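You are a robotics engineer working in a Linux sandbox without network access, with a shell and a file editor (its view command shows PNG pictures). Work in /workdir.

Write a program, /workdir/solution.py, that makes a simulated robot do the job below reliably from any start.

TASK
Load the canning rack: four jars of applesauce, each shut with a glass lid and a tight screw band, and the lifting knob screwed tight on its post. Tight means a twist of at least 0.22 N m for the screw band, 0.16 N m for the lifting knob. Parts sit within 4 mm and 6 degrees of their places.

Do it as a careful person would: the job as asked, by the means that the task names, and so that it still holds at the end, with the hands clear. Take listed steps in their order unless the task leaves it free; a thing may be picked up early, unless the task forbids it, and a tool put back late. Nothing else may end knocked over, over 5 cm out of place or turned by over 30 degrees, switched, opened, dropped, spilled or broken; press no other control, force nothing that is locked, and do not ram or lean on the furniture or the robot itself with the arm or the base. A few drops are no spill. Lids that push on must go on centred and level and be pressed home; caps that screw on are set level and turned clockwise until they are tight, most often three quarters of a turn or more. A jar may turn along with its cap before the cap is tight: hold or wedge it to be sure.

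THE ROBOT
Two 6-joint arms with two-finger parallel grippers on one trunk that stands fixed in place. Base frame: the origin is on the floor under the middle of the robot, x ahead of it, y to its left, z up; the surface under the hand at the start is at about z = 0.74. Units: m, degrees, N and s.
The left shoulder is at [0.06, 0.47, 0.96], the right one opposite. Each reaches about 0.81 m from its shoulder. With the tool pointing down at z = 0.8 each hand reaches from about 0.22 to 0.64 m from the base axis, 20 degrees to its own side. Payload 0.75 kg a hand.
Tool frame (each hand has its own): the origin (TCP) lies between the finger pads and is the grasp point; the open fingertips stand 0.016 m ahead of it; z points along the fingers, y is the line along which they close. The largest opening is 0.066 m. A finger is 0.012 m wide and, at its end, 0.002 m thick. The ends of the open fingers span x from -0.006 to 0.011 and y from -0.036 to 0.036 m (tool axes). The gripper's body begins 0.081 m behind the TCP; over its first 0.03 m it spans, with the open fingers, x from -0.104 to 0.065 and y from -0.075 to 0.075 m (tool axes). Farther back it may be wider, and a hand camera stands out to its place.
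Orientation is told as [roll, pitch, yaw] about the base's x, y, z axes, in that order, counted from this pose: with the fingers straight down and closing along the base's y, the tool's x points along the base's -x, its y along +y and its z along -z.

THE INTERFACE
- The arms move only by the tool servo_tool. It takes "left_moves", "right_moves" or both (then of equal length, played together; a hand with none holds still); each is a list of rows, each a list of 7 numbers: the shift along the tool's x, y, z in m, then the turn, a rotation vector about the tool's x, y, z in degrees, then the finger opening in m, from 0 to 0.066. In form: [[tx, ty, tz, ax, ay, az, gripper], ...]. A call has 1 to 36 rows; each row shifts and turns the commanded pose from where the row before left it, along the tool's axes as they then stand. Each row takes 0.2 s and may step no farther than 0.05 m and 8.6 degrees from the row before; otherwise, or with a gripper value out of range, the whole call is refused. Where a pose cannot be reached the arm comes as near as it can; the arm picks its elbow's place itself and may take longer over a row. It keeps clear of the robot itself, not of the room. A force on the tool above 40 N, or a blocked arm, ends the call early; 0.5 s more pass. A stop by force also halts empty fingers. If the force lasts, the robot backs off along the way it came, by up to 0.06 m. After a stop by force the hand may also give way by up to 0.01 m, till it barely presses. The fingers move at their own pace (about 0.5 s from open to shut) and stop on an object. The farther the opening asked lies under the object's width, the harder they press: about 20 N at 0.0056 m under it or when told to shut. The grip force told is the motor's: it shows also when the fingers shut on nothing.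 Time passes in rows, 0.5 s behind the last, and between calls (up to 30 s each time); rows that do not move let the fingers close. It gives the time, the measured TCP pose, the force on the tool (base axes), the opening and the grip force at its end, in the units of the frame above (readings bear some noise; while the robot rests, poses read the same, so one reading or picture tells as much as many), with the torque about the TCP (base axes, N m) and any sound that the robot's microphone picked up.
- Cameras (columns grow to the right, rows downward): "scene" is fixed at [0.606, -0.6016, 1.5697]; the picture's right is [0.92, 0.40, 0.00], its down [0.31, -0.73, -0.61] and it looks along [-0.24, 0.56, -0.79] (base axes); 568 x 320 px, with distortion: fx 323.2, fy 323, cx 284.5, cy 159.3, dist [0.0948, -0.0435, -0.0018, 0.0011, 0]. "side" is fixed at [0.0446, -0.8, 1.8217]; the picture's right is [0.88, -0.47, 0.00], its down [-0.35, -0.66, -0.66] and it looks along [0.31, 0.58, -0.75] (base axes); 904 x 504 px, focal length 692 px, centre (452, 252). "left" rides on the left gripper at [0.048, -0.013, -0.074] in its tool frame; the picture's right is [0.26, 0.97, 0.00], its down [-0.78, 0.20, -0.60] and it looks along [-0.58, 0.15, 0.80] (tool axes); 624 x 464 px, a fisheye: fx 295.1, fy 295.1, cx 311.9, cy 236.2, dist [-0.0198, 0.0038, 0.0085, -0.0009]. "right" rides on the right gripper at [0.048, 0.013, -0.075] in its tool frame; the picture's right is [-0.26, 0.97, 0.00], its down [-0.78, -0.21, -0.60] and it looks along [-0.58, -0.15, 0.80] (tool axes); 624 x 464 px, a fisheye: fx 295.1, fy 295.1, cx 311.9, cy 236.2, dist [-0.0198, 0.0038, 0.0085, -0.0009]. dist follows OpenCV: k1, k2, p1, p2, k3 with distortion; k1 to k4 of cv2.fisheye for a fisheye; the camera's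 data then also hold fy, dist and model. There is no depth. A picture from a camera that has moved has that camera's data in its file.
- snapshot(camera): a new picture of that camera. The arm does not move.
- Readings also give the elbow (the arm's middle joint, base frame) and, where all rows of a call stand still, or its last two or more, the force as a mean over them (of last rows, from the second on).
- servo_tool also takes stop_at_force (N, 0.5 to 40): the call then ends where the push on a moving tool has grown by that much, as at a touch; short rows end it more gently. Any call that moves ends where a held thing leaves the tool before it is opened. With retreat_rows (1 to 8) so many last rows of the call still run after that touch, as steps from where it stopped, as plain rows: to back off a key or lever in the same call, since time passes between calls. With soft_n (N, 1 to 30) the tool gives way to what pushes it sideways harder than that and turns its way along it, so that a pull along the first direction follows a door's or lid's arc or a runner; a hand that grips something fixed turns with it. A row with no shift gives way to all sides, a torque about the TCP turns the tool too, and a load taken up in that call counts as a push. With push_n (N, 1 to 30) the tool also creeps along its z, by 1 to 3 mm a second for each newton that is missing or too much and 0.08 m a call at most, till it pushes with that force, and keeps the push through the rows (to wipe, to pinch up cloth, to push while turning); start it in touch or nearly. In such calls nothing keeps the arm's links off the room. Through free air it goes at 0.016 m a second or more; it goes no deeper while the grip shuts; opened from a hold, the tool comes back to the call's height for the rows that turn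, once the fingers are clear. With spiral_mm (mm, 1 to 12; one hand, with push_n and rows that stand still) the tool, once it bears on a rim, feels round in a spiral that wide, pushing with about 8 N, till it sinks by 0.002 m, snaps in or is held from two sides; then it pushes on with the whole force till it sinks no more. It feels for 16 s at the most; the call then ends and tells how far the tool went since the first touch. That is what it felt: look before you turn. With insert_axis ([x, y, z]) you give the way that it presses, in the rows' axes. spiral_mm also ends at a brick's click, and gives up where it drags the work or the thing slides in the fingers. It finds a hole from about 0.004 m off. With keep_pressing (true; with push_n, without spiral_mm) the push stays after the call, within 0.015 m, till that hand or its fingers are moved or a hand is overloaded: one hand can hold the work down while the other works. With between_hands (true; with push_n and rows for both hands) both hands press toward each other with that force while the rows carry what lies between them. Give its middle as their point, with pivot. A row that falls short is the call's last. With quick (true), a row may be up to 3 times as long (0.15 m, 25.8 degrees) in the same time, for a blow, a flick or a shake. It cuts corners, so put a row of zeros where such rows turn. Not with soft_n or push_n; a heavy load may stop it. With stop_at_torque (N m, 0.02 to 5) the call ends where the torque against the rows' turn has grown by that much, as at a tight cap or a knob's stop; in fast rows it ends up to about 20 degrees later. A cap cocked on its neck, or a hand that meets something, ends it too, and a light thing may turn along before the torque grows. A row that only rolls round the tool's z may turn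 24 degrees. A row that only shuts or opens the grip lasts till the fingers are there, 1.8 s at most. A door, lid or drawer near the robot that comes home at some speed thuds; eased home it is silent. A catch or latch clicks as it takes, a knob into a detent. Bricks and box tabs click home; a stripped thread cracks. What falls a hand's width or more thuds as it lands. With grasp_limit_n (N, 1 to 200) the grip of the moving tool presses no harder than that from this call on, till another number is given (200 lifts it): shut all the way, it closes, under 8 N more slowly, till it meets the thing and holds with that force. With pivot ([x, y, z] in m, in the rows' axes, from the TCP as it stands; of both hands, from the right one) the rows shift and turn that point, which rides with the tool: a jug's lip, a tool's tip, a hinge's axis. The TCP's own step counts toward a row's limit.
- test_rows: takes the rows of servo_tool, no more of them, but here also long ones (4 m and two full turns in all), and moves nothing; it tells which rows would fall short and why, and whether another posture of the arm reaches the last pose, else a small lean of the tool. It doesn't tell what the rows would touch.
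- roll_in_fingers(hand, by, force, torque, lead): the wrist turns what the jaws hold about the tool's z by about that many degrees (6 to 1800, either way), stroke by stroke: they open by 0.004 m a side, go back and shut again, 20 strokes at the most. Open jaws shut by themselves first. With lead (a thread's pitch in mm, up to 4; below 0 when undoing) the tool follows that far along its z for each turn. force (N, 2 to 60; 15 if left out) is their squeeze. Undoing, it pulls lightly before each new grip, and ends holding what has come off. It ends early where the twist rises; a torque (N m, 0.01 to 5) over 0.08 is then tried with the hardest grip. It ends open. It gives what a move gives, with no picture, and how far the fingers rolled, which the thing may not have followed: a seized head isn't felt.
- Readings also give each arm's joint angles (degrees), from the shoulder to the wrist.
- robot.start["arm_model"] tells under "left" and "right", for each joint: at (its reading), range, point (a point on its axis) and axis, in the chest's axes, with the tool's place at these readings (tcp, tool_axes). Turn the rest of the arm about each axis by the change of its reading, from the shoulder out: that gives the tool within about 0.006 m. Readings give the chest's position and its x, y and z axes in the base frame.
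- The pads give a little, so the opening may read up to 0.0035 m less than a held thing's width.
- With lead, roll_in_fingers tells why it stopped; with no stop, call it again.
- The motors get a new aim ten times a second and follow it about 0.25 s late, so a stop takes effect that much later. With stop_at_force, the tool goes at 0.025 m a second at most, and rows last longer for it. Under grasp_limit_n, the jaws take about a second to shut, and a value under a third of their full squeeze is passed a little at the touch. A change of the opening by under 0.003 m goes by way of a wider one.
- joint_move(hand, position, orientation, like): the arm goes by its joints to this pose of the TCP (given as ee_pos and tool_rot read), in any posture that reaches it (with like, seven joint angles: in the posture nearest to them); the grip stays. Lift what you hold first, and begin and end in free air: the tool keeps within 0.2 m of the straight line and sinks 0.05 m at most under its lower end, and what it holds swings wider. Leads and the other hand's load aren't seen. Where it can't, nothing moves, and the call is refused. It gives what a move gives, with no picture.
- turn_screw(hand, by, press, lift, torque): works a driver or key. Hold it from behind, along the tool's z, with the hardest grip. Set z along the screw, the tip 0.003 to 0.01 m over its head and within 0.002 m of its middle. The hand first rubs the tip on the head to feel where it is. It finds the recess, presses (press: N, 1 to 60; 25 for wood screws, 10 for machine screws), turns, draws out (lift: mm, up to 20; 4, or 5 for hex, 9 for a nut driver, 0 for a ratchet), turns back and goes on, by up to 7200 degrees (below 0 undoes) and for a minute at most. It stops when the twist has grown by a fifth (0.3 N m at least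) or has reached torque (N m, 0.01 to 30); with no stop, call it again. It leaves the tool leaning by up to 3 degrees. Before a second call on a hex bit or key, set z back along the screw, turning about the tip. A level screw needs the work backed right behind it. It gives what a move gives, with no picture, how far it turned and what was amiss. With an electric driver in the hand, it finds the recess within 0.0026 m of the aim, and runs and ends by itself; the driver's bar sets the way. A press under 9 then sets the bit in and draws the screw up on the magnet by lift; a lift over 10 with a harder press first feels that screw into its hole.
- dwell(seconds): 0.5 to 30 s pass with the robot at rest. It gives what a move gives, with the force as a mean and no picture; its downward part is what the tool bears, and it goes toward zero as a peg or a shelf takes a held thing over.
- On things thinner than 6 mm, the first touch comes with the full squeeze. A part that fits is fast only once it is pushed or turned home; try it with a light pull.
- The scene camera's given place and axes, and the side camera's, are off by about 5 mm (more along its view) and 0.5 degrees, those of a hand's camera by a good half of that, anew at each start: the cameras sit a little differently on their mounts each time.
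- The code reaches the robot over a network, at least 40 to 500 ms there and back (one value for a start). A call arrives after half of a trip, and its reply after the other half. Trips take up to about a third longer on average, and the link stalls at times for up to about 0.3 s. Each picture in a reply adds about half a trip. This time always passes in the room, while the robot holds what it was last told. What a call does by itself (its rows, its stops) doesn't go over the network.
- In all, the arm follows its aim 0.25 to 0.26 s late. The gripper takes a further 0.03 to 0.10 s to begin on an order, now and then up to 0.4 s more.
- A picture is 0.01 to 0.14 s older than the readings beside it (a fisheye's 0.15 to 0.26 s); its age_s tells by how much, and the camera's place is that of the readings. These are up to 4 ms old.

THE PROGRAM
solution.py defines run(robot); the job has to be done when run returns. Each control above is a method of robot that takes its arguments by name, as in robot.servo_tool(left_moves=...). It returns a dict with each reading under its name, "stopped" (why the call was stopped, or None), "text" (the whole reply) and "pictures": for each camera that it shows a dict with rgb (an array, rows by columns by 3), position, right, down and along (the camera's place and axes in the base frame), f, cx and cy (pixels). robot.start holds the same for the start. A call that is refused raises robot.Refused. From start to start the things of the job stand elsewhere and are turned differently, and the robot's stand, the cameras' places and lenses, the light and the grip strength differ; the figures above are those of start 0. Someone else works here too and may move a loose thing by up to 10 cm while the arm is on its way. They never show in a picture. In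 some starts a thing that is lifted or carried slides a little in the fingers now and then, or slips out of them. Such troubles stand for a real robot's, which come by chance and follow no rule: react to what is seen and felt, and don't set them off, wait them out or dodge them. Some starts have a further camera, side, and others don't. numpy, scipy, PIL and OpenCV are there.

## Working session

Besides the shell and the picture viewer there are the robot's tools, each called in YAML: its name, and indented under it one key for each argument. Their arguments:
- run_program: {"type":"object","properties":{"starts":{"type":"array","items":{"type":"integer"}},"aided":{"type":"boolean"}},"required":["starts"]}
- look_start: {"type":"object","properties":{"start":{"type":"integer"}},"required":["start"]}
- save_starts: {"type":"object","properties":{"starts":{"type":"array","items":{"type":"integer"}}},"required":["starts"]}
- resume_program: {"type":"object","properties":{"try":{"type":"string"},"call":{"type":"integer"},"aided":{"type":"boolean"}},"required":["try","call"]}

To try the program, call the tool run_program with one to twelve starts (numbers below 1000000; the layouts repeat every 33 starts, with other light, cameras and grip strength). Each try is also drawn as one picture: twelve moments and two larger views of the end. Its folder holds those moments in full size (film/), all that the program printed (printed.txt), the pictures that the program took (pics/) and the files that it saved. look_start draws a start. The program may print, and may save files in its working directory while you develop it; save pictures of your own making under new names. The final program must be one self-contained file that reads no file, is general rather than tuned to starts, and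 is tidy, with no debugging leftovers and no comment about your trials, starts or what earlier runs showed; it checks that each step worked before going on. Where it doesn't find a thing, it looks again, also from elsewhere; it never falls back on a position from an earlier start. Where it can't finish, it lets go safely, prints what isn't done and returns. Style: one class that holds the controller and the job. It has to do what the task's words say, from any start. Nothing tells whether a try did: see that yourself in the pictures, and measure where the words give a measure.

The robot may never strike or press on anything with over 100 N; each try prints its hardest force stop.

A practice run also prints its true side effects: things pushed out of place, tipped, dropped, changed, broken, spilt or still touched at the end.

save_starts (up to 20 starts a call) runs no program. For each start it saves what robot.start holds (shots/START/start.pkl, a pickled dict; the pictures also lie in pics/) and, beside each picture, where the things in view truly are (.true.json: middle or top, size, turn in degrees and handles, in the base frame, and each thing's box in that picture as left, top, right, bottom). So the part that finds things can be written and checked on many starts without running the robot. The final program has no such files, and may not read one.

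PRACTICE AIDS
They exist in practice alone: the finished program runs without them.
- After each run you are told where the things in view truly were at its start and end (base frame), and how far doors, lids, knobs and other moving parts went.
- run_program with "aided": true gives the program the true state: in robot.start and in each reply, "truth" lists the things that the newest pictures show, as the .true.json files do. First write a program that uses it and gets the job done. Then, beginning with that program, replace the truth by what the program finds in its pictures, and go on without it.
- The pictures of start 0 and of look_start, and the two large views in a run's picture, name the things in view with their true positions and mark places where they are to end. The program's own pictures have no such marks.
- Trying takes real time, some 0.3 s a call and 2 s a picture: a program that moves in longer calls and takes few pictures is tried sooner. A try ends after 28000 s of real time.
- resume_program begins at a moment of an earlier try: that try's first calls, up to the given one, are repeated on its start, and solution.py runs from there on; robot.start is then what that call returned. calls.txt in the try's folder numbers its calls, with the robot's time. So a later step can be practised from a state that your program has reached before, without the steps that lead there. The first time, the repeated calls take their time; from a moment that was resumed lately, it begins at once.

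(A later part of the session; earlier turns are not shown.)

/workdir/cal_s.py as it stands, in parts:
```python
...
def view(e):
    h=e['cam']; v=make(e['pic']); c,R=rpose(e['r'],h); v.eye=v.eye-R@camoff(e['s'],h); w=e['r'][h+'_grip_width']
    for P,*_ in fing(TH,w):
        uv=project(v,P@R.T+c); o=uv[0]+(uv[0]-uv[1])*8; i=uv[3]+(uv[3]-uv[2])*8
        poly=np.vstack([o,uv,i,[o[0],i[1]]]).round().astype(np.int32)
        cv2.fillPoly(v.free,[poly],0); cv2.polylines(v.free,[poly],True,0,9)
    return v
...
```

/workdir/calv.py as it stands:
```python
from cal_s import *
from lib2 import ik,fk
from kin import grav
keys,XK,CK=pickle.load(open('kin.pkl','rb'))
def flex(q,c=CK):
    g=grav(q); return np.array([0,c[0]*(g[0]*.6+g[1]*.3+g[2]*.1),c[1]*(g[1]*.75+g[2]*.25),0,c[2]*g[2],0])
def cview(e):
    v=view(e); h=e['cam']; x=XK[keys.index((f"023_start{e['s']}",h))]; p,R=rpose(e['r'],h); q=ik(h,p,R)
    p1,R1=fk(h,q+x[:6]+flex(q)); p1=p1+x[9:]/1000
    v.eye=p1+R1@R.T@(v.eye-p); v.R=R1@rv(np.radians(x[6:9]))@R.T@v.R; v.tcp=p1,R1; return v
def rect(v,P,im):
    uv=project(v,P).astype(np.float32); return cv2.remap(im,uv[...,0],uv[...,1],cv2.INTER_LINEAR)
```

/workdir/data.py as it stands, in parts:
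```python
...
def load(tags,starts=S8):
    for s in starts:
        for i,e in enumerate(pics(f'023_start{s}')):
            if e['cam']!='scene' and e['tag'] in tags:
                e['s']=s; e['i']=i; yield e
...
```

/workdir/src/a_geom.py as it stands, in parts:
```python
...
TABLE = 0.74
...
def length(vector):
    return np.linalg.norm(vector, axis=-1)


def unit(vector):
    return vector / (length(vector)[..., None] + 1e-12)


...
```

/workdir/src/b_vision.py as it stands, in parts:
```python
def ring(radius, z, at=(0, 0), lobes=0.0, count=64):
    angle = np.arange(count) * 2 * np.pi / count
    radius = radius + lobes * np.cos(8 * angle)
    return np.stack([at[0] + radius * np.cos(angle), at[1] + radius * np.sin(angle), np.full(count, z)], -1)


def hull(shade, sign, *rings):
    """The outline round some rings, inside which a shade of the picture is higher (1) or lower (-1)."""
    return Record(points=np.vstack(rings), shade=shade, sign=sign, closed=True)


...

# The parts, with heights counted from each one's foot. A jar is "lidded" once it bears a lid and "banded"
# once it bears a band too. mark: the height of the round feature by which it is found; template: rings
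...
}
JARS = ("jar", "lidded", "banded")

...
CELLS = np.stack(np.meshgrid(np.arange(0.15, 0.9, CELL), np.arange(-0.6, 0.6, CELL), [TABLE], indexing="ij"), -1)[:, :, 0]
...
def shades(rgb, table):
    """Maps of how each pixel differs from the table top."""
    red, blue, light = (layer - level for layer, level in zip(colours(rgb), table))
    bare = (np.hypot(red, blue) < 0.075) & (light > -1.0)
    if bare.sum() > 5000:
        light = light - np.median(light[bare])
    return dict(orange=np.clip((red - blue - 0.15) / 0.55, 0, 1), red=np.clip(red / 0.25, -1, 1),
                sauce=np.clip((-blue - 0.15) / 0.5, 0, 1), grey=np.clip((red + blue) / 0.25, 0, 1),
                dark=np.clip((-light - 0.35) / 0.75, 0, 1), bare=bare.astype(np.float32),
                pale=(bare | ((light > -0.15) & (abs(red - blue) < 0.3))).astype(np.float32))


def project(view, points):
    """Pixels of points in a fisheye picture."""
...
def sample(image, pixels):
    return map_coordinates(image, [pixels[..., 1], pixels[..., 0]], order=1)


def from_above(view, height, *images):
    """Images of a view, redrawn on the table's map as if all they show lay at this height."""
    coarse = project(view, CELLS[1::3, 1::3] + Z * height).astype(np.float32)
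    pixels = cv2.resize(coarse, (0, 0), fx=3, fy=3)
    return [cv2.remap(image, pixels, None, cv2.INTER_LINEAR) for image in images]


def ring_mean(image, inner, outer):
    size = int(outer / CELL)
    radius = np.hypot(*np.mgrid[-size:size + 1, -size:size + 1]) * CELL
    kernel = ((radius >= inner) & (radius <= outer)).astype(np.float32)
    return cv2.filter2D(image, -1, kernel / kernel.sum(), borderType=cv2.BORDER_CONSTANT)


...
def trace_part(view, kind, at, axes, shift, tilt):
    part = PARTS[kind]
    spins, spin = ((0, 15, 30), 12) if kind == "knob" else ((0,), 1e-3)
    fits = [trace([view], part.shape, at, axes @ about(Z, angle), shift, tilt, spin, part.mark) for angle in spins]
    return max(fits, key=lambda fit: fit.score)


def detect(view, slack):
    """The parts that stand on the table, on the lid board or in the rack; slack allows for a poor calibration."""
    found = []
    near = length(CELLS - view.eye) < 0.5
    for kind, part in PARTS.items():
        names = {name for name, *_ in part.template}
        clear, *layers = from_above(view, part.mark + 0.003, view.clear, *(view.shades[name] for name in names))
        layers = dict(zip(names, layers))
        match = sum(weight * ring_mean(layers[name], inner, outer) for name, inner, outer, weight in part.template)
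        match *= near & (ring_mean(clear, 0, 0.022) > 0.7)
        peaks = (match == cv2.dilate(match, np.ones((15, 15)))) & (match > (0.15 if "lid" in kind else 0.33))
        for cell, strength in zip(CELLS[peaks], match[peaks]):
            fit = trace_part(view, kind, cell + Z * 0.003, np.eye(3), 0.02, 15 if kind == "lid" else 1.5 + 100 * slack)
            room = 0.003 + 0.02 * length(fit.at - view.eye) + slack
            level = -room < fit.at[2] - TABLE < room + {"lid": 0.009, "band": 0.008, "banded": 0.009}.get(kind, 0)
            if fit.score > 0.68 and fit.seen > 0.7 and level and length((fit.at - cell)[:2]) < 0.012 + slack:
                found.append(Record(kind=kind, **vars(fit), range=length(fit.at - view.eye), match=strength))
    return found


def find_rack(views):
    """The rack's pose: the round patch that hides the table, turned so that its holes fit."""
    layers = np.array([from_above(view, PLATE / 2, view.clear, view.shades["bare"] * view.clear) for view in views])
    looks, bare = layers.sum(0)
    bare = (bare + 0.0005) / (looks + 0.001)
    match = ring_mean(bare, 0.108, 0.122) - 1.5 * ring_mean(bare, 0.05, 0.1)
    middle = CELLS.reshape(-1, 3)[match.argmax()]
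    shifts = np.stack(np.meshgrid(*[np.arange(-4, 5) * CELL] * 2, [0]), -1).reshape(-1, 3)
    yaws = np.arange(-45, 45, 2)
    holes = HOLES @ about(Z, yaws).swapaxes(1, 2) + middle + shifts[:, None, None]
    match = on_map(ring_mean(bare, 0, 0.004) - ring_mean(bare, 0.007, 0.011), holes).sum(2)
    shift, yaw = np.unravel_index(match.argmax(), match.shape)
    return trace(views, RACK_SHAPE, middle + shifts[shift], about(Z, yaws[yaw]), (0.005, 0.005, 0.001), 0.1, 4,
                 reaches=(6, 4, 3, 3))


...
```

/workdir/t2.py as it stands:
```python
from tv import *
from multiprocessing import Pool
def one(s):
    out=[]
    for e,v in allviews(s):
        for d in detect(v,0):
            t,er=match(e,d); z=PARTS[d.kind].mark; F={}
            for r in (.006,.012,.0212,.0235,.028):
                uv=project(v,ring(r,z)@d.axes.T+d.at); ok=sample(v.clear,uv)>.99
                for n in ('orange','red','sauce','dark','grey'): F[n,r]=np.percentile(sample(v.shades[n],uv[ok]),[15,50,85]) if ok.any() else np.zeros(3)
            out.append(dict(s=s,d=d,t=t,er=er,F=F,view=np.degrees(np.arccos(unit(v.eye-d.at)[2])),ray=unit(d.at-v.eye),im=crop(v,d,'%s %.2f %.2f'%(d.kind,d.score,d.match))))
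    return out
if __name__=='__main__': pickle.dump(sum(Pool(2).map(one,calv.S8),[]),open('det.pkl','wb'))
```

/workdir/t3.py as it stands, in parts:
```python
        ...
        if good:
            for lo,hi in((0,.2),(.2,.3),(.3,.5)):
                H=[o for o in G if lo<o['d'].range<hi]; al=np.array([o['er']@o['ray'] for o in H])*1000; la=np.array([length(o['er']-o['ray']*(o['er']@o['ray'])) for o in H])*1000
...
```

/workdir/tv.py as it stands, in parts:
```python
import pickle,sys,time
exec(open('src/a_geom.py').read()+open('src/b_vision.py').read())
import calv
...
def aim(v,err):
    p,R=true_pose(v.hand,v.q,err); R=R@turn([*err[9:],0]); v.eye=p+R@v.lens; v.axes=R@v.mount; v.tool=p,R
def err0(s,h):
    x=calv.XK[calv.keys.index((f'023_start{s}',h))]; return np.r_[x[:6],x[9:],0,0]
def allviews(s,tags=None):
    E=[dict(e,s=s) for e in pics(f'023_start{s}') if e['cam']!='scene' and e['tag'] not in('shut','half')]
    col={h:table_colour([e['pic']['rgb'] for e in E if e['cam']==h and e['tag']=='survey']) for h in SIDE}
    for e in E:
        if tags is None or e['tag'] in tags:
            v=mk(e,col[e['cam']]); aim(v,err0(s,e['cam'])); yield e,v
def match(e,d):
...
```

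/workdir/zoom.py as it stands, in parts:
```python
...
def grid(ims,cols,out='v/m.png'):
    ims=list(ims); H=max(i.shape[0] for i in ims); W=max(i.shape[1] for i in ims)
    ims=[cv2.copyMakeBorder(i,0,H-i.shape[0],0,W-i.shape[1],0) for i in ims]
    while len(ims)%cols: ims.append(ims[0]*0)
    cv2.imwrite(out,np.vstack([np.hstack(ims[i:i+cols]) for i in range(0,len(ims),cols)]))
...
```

View /workdir/v/m.png

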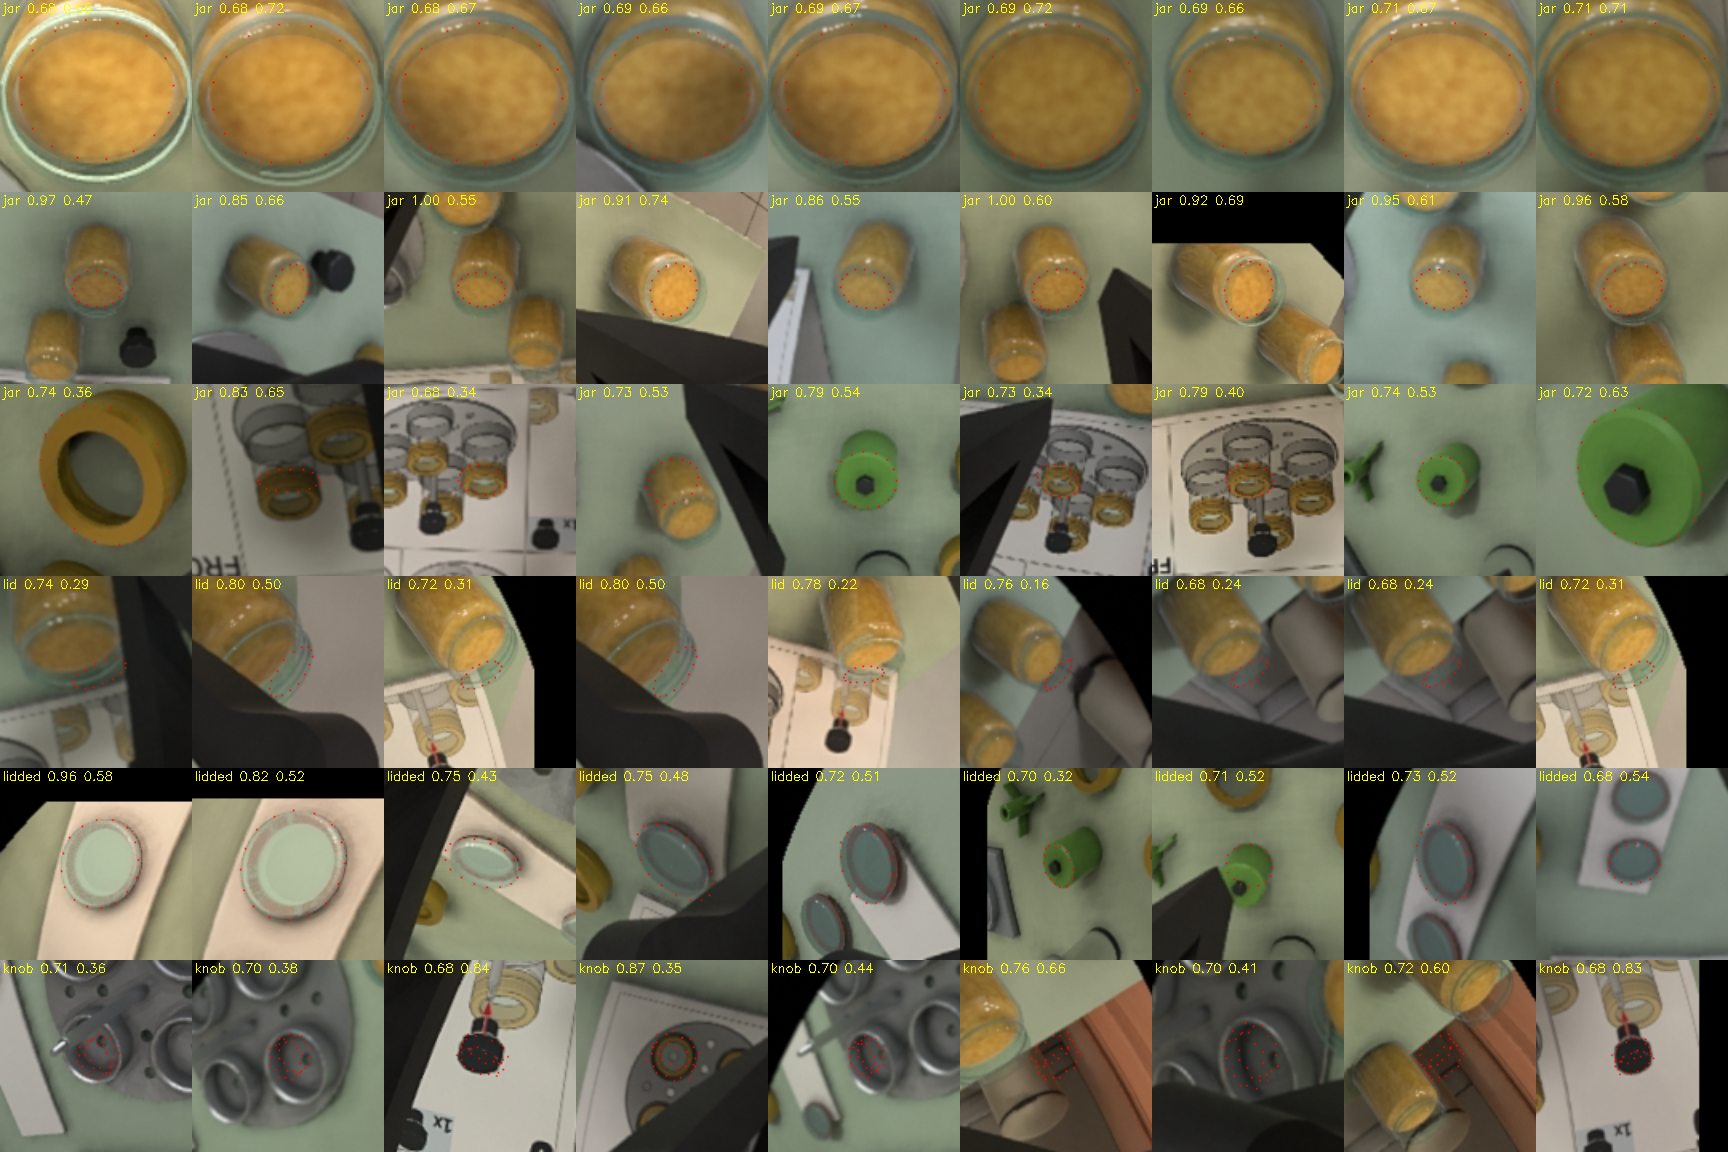

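```bash
cd /workdir; python - <<'E'
s=open('src/b_vision.py').read()
i=s.index('# The parts, with heights'); j=s.index('JARS = (')
s=s[:i]+'''# How a round feature looks from above: rings (shade, from, to, weight) that find it in a picture, and
# circles (shade, radius, least, most) whose shades confirm it.
SAUCE = Record(rings=[("orange", 0, 0.017, 0.5), ("sauce", 0, 0.017, 0.5), ("sauce", 0.022, 0.028, -0.7)],
               circles=[("orange", 0.005, 0.8, 1), ("orange", 0.015, 0.8, 1), ("sauce", 0.015, 0.55, 1)])
GASKET = Record(rings=[("red", 0.0195, 0.0235, 1.5), ("red", 0, 0.016, -1.5), ("orange", 0, 0.022, -1)],
                circles=[("red", 0.008, -0.7, 0.15), ("red", 0.0165, -0.7, 0.2), ("orange", 0.0212, 0, 0.3),
                         ("dark", 0.01, 0, 0.6)])
BRASS = Record(rings=[("orange", 0.021, 0.026, 1), ("orange", 0, 0.012, -0.6), ("orange", 0.032, 0.037, -0.4)],
               circles=[("orange", 0.0235, 0.7, 1)])
BLACK = Record(rings=[("dark", 0, 0.014, 1), ("dark", 0.022, 0.028, -1)],
               circles=[("dark", 0.005, 0.4, 1), ("dark", 0.012, 0.4, 1), ("orange", 0.019, 0, 0.3)])

# The parts, with heights counted from each one's foot. A jar is "lidded" once it bears a lid and "banded"
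# once it bears a band too. mark: the height of its round feature; shape: its outlines; hold: where the pads
# take it; depth: how far below that the fingertips may go; width, force: the grip.
PARTS = {
    "jar": Record(radius=0.028, height=0.068, mark=0.058, hold=0.040, depth=0.012, width=0.055, force=200,
                  look=SAUCE, shape=[hull("sauce", 1, ring(0.01976, 0.058))]),
    "lidded": Record(radius=0.028, height=0.0755, mark=0.0692, hold=0.040, depth=0.012, width=0.055, force=200,
                     look=GASKET, shape=[hull("red", -1, ring(0.01887, 0.0692))]),
    "banded": Record(radius=0.0285, height=0.0795, mark=0.0795, hold=0.070, depth=0.011, width=0.055, force=200,
                     look=BRASS, shape=[hull("orange", -1, ring(0.0198, 0.079))]),
    "lid": Record(radius=0.024, height=0.013, mark=0.0067, hold=0.010, depth=0.007, width=0.047, force=20,
                  look=GASKET, shape=[hull("red", -1, ring(0.01887, 0.0067))]),
    "band": Record(radius=0.0285, height=0.021, mark=0.021, hold=0.012, depth=0.008, width=0.055, force=200,
                   look=BRASS, shape=[hull("orange", 1, ring(0.02774, -0.0005), ring(0.02774, 0.0176),
                                           ring(0.0267, 0.021))]),
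    "knob": Record(radius=0.018, height=0.0346, mark=0.03, hold=0.028, depth=0.012, width=0.0345, force=200,
                   look=BLACK, shape=[hull("dark", 1, *(ring(0.01646, z, lobes=0.00128) for z in (0.023, 0.0346)))]),
}
'''+s[j:]
s=s.replace("sauce=np.clip((-blue - 0.15) / 0.5, 0, 1)","sauce=np.clip(0.25 - (red + blue) / 0.35, 0, 1)")
i=s.index('def detect('); j=s.index('def find_rack')
s=s[:i]+'''def shade_round(view, shade, points):
    """The shade at those of these points that nothing in the hand hides."""
    pixels = project(view, points)
    return sample(view.shades[shade], pixels[sample(view.clear, pixels) > 0.99])


def looks_like(view, part, fit):
    for shade, radius, least, most in part.look.circles:
        values = shade_round(view, shade, ring(radius, part.mark) @ fit.axes.T + fit.at)
        if ((values >= least) & (values <= most)).sum() <= 0.75 * len(values):
            return False
    return True


def detect(view, slack):
    """The parts that stand on the table, on the lid board or in the rack; slack allows for a poor calibration."""
    found = []
    for kind, part in PARTS.items():
        names = {name for name, *_ in part.look.rings}
        clear, *layers = from_above(view, part.mark + 0.003, view.clear, *(view.shades[name] for name in names))
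        layers = dict(zip(names, layers))
        match = sum(weight * ring_mean(layers[name], inner, outer) for name, inner, outer, weight in part.look.rings)
        match *= (unit(view.eye - CELLS - Z * part.mark)[..., 2] > 0.5) & (ring_mean(clear, 0, 0.022) > 0.7)
        peaks = (match == cv2.dilate(match, np.ones((15, 15)))) & (match > 0.35)
        for cell, strength in zip(CELLS[peaks], match[peaks]):
            tilt = 15 if kind == "lid" else 1 + 100 * slack
            fit = trace_part(view, kind, cell + Z * 0.003, np.eye(3), 0.02, tilt)
            room = 0.004 + 0.03 * length(fit.at - view.eye) + slack
            raised = kind in ("lid", "banded")
            around = shade_round(view, "bare", ring(0.052, TABLE, fit.at))
            if (fit.score > 0.72 and fit.seen > 0.7 and -room < fit.at[2] - TABLE < room + 0.009 * raised
                    and (kind == "banded" or around.sum() > 0.2 * len(around)) and looks_like(view, part, fit)):
                level = np.clip(fit.at[2], TABLE, TABLE + 0.009 * raised)
                ray = fit.at + Z * part.mark - view.eye
                at = fit.at + ray * (level - fit.at[2]) / ray[2]
                fit = trace_part(view, kind, at, fit.axes, (0.005, 0.005, 0.0005 + slack + 0.001 * raised), tilt)
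                found.append(Record(kind=kind, at=fit.at, axes=fit.axes, range=length(ray),score=fit.score,match=strength))
    return found


'''+s[j:]
open('src/b_vision.py','w').write(s)
s=open('tv.py').read()
s=s.replace("return np.r_[x[:6],x[9:],0,0]","return np.r_[x[:6],x[9:],0,0]").replace("aim(v,err0(s,e['cam'])); yield e,v","cv=calv.cview(e); v.eye=cv.eye; v.axes=cv.R; yield e,v")
open('tv.py','w').write(s)
s=open('t3.py').read()
s=s.replace("            for lo,hi in","            print('      xy',np.percentile([length(o['er'][:2])*1000 for o in G if o['d'].range<.2],[50,90,100]))\n            for lo,hi in")
open('t3.py','w').write(s)
E
time python t2.py; python t3.py; cat > t4.py <<'E'
from tv import *
D=pickle.load(open('det.pkl','rb')); ims=[]
J=[o for o in D if o['d'].kind=='jar' and o['t'] is not None]
ims+=[o['im'] for o in sorted([o for o in J if o['d'].range<.2],key=lambda o:o['d'].score)[:9]]
ims+=[o['im'] for o in sorted([o for o in D if o['t'] is not None],key=lambda o:-length(o['er']))[:9]]
ims+=[o['im'] for o in D if o['t'] is None][:18]
grid(ims,9)
E
python t4.py
```

```text
jar 1 101 score [0.49 0.55 0.75 0.96 1.  ] match [0.57 0.6  0.7  0.78 0.83] view [27. 39. 50.]
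      sauce0.012:[0.57 0.63 0.81 0.88 0.9 ] sauce0.028:[0.   0.18 0.32 0.44 0.48]
      xy [0.9  1.58 3.86]
      range 0.2 21 along -0.0+-0.4 lat [0.88 1.5 ] tilt 
      range 0.3 17 along 0.1+-0.8 lat [1.08 1.86] tilt 
      range 0.5 63 along -0.2+-1.1 lat [1.12 2.14] tilt 
jar 0 4 score [0.73 0.74 0.77 0.81 0.82] match [0.68 0.68 0.7  0.71 0.72] view [41. 44. 44.]
      sauce0.012:[0.76 0.77 0.84 0.89 0.89] sauce0.028:[0.25 0.25 0.26 0.3  0.3 ]
lid 1 377 score [0.67 0.83 1.   1.   1.  ] match [0.43 0.68 1.09 1.49 1.85] view [37. 57. 60.]
      orange0.0212:[0.   0.   0.   0.   0.04] red0.0212:[0.   0.15 0.42 0.8  0.97] red0.012:[-0.43 -0.41 -0.33 -0.22 -0.16] dark0.012:[0.   0.   0.   0.   0.18]
      xy [0.63 1.52 3.98]
      range 0.2 104 along -1.2+-1.0 lat [0.44 1.03] tilt [0.96 1.74]
      range 0.3 65 along -1.8+-2.7 lat [1.2  2.24] tilt [1.23 7.11]
      range 0.5 185 along 1.5+-3.1 lat [0.83 1.8 ] tilt [1.87 4.23]
lid 0 6 score [0.66 0.66 0.7  0.82 0.84] match [0.39 0.41 0.49 0.53 0.54] view [54. 59. 60.]
      orange0.0212:[0. 0. 0. 0. 0.] red0.0212:[-0.18 -0.15  0.01  0.2   0.21] red0.012:[-0.19 -0.17 -0.08  0.04  0.06] dark0.012:[0.   0.   0.   0.41 0.47]
lidded 0 14 score [0.4  0.41 0.6  0.86 0.86] match [0.6  0.63 0.79 0.93 0.97] view [34. 45. 45.]
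      orange0.0212:[0. 0. 0. 0. 0.] red0.0212:[0.01 0.09 0.33 0.43 0.47] red0.012:[-0.38 -0.33 -0.15  0.43  0.46]
band 1 297 score [0.73 0.96 1.   1.   1.  ] match [0.37 0.52 0.92 1.   1.  ] view [38. 55. 59.]
      orange0.0235:[0.38 0.61 1.   1.   1.  ] orange0.006:[0. 0. 0. 1. 1.]
      xy [0.48 1.13 2.12]
      range 0.2 115 along -0.7+-0.4 lat [0.37 0.92] tilt 
      range 0.3 24 along -0.5+-0.6 lat [0.48 0.97] tilt 
      range 0.5 126 along -0.4+-0.7 lat [0.77 1.84] tilt 
knob 1 65 score [0.73 0.77 0.99 1.   1.  ] match [0.6  0.71 0.87 0.99 1.  ] view [23. 52. 56.]
      dark0.012:[0.46 0.58 0.83 1.   1.  ] dark0.028:[0.  0.  0.  0.  0.3] orange0.0235:[0. 0. 0. 0. 0.]
      xy [0.96 1.4  1.93]
      range 0.2 19 along -0.8+-0.2 lat [0.84 1.14] tilt 
      range 0.3 5 along -1.6+-0.8 lat [1.19 2.16] tilt 
      range 0.5 38 along -1.3+-1.1 lat [1.4  2.93] tilt 
knob 0 3 score [0.56 0.58 0.7  0.73 0.74] match [0.41 0.42 0.48 0.69 0.71] view [47. 51. 51.]
      dark0.012:[0.43 0.44 0.51 0.95 1.  ] dark0.028:[0.   0.   0.   0.15 0.17] orange0.0235:[0. 0. 0. 0. 0.]
real	0m54.730s
user	1m39.643s
sys	0m1.033s
```

View /workdir/v/m.png

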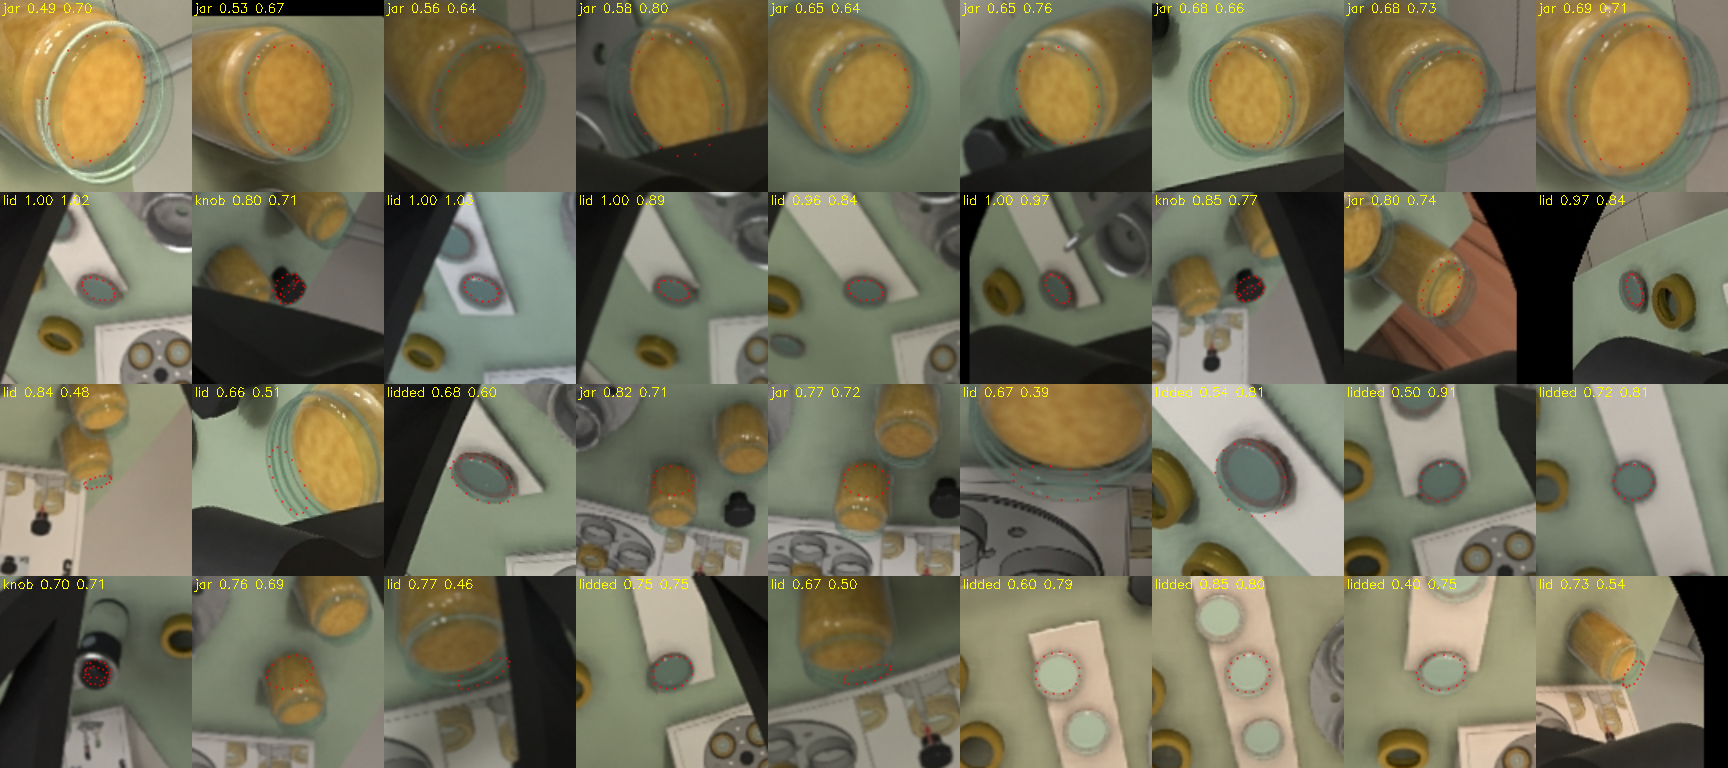

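```bash
cd /workdir; ls; wc -l src/*
```

```text
an1.py
an2.py
cal_f.py
cal_f2.py
cal_s.py
calv.py
common.py
data.py
det.pkl
exp1.py
exp10.py
exp11.py
exp12.py
exp13.py
exp2.py
exp3.py
exp4.py
exp5.py
exp6.py
exp7.py
exp8.py
exp9.py
geo.py
kin.pkl
kin.py
kin2.py
kin3.py
lay.py
lib0.py
lib1.py
lib2.py
mont.py
obs.pkl
obs.py
ov.py
pics
runs
shots
solution.py
src
start0
t1.py
t2.py
t3.py
t4.py
tv.py
v
vis.py
zoom.py
  144 src/a_geom.py
  265 src/b_vision.py
  409 total
```

```bash
cd /workdir; cat src/a_geom.py
```

```text
"""Shut four jars with lid and band, load them into the canning rack and screw on its knob.

The hand cameras find everything. The first round of pictures also calibrates both arms, so that
every pose below is a true pose and not a motor reading. The job then runs as a loop that picks its
next step from what was last seen; a step that fails is left safely and planned again.
"""
from types import SimpleNamespace as Record

import cv2
import numpy as np
from scipy.ndimage import map_coordinates
from scipy.optimize import least_squares
from scipy.spatial.transform import Rotation

X, Y, Z = np.eye(3)
TABLE = 0.74
SIDE = {"left": 1, "right": -1}

# The arms. Joint angles are in degrees: waist, shoulder, elbow, forearm roll, wrist pitch and roll.
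DOWN = np.diag([-1.0, 1.0, -1.0])
UPPER_ARM, FOREARM, HAND = 0.3059, 0.300, 0.1997
OPEN = 0.066
# An arm's error: six joint offsets, the shift of its base (mm) and two tilts of its camera.
ERROR_MEAN = np.array([0, -0.88, 0.49, 0, 0, 0, -1.3, 0, -1.5, 0, 0])
ERROR_MODES = np.diag([0.2, 0.3, 0.3, 2.5, 1.4, 2.5, 2.0, 1.6, 1.8, 0.2, 0.2])
ERROR_MODES[[0, 7, 6], [3, 3, 4]] = -0.82, -1.3, 3.8


def turn(vector):
    """Rotation matrices of rotation vectors given in degrees."""
    vector = np.asarray(vector, float)
    matrices = Rotation.from_rotvec(vector.reshape(-1, 3), degrees=True).as_matrix()
    return matrices.reshape(vector.shape + (3,))


def about(axis, angle):
    return turn(np.multiply.outer(angle, axis))


def turn_of(matrix):
    return Rotation.from_matrix(matrix).as_rotvec(degrees=True)


def length(vector):
    return np.linalg.norm(vector, axis=-1)


def unit(vector):
    return vector / (length(vector)[..., None] + 1e-12)


def wrap(angle):
    return (angle + 180) % 360 - 180


def lean_of(axis):
    return np.degrees(np.arctan2(length(axis[:2]), axis[2]))


def leaning(axis):
    """The smallest rotation that takes the vertical to this axis."""
    return turn(unit(np.cross(Z, axis)) * lean_of(axis))


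def shoulder(hand):
    return np.array([0.06, 0.47 * SIDE[hand], 0.9602])


def bearing(hand, point):
    offset = point - shoulder(hand)
    return np.degrees(np.arctan2(offset[..., 1], offset[..., 0]))


def pointing(yaw, tilt=0.0):
    """Tool axes with the fingers closing level, tilted forward from straight down."""
    return about(Z, yaw) @ about(Y, -tilt) @ DOWN


def forward(hand, q):
    """Tool position and axes at these joint angles."""
    waist = about(Z, q[..., 0])
    upper = waist @ about(Y, q[..., 1] - 90)
    fore = upper @ about(Y, q[..., 2])
    wrist = fore @ about(X, q[..., 3]) @ about(Y, q[..., 4]) @ about(X, q[..., 5])
    position = shoulder(hand) + UPPER_ARM * upper[..., 0] + FOREARM * fore[..., 0] + HAND * wrist[..., 0]
    return position, wrist[..., ::-1] * [-1, 1, 1]


def inverse(hand, position, axes, bend=1):
    """Joint angles for a tool pose, with the wrist bent down (bend 1) or up (bend -1)."""
    arm = position - HAND * axes[..., 2] - shoulder(hand)
    span = length(arm)
    elbow = np.arccos(np.clip((span**2 - UPPER_ARM**2 - FOREARM**2) / (2 * UPPER_ARM * FOREARM), -1, 1))
    rise = np.arcsin(arm[..., 2] / span) + np.arctan2(FOREARM * np.sin(elbow), UPPER_ARM + FOREARM * np.cos(elbow))
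    waist = np.arctan2(arm[..., 1], arm[..., 0])
    fore = about(Z, np.degrees(waist)) @ about(Y, np.degrees(elbow - rise))
    m = fore.swapaxes(-1, -2) @ (axes[..., ::-1] * [1, 1, -1])
    wrist = (np.arctan2(bend * m[..., 1, 0], -bend * m[..., 2, 0]),
             bend * np.arccos(np.clip(m[..., 0, 0], -1, 1)),
             np.arctan2(bend * m[..., 0, 1], bend * m[..., 0, 2]))
    return np.degrees(np.stack([waist, np.pi / 2 - rise, elbow, *wrist], -1))


def reachable(q):
    """Whether a posture keeps well off the joints' limits and the wrist's singularity."""
    return (q[..., 1] < 79.5) & (q[..., 2] > 22) & (q[..., 2] < 140) & (abs(q[..., 3]) < 75) & (q[..., 4] > 14)


def levers(q):
    """How far the upper arm, the forearm and the hand stand out against gravity."""
    return np.sin(np.radians(np.cumsum(q[..., [1, 2, 4]], -1)))


def joint_error(q, error):
    """True joint angles less the read ones: fixed offsets and the links' sag."""
    sag = np.array([[0, 0.40, 0, 0, 0, 0], [0, 0.20, -0.26, 0, 0, 0], [0, 0.07, -0.09, 0, 0.2, 0]])
    return error[:6] + levers(q) @ sag


def true_pose(hand, q, error):
    position, axes = forward(hand, q + joint_error(q, error))
    return position + error[6:9] / 1000, axes


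def friction_band(q):
    """Middle and half width of the band within which the joints trail their command."""
    load = levers(q) @ [0.55 * UPPER_ARM, 0.3 * FOREARM, 0.1 * HAND]
    low = np.array([-0.18, 2 * load, -0.1, -0.17, -0.28, -0.18])
    high = np.array([0.18, 0.8 + 9 * load, 0.95, 0.17, 0.28, 0.18])
    return (high + low) / 2, (high - low) / 2


def hand_points(opening):
    """Points on the fingers and on the gripper's body, in the tool frame."""
    points = []
    for back in np.arange(0, 0.09, 0.0125):
        outer = opening / 2 + min(0.002 + 0.48 * back, 0.042)
        points += [(x, side * y, 0.016 - back) for x in (-0.006 - 0.25 * back, 0.011 + 0.17 * back)
                   for y in (opening / 2, outer) for side in (1, -1)]
    for z in (-0.081, -0.111):
        points += [(x, y, z) for x in (-0.035, 0, 0.035) for y in np.linspace(-0.075, 0.075, 7)]
        points += [(x, y, z) for x in (-0.104, -0.082, -0.06, 0.05, 0.065) for y in (-0.027, 0, 0.027)]
    return np.array(points + [(0.053, y, -0.07) for y in (-0.018, 0.018)])
```

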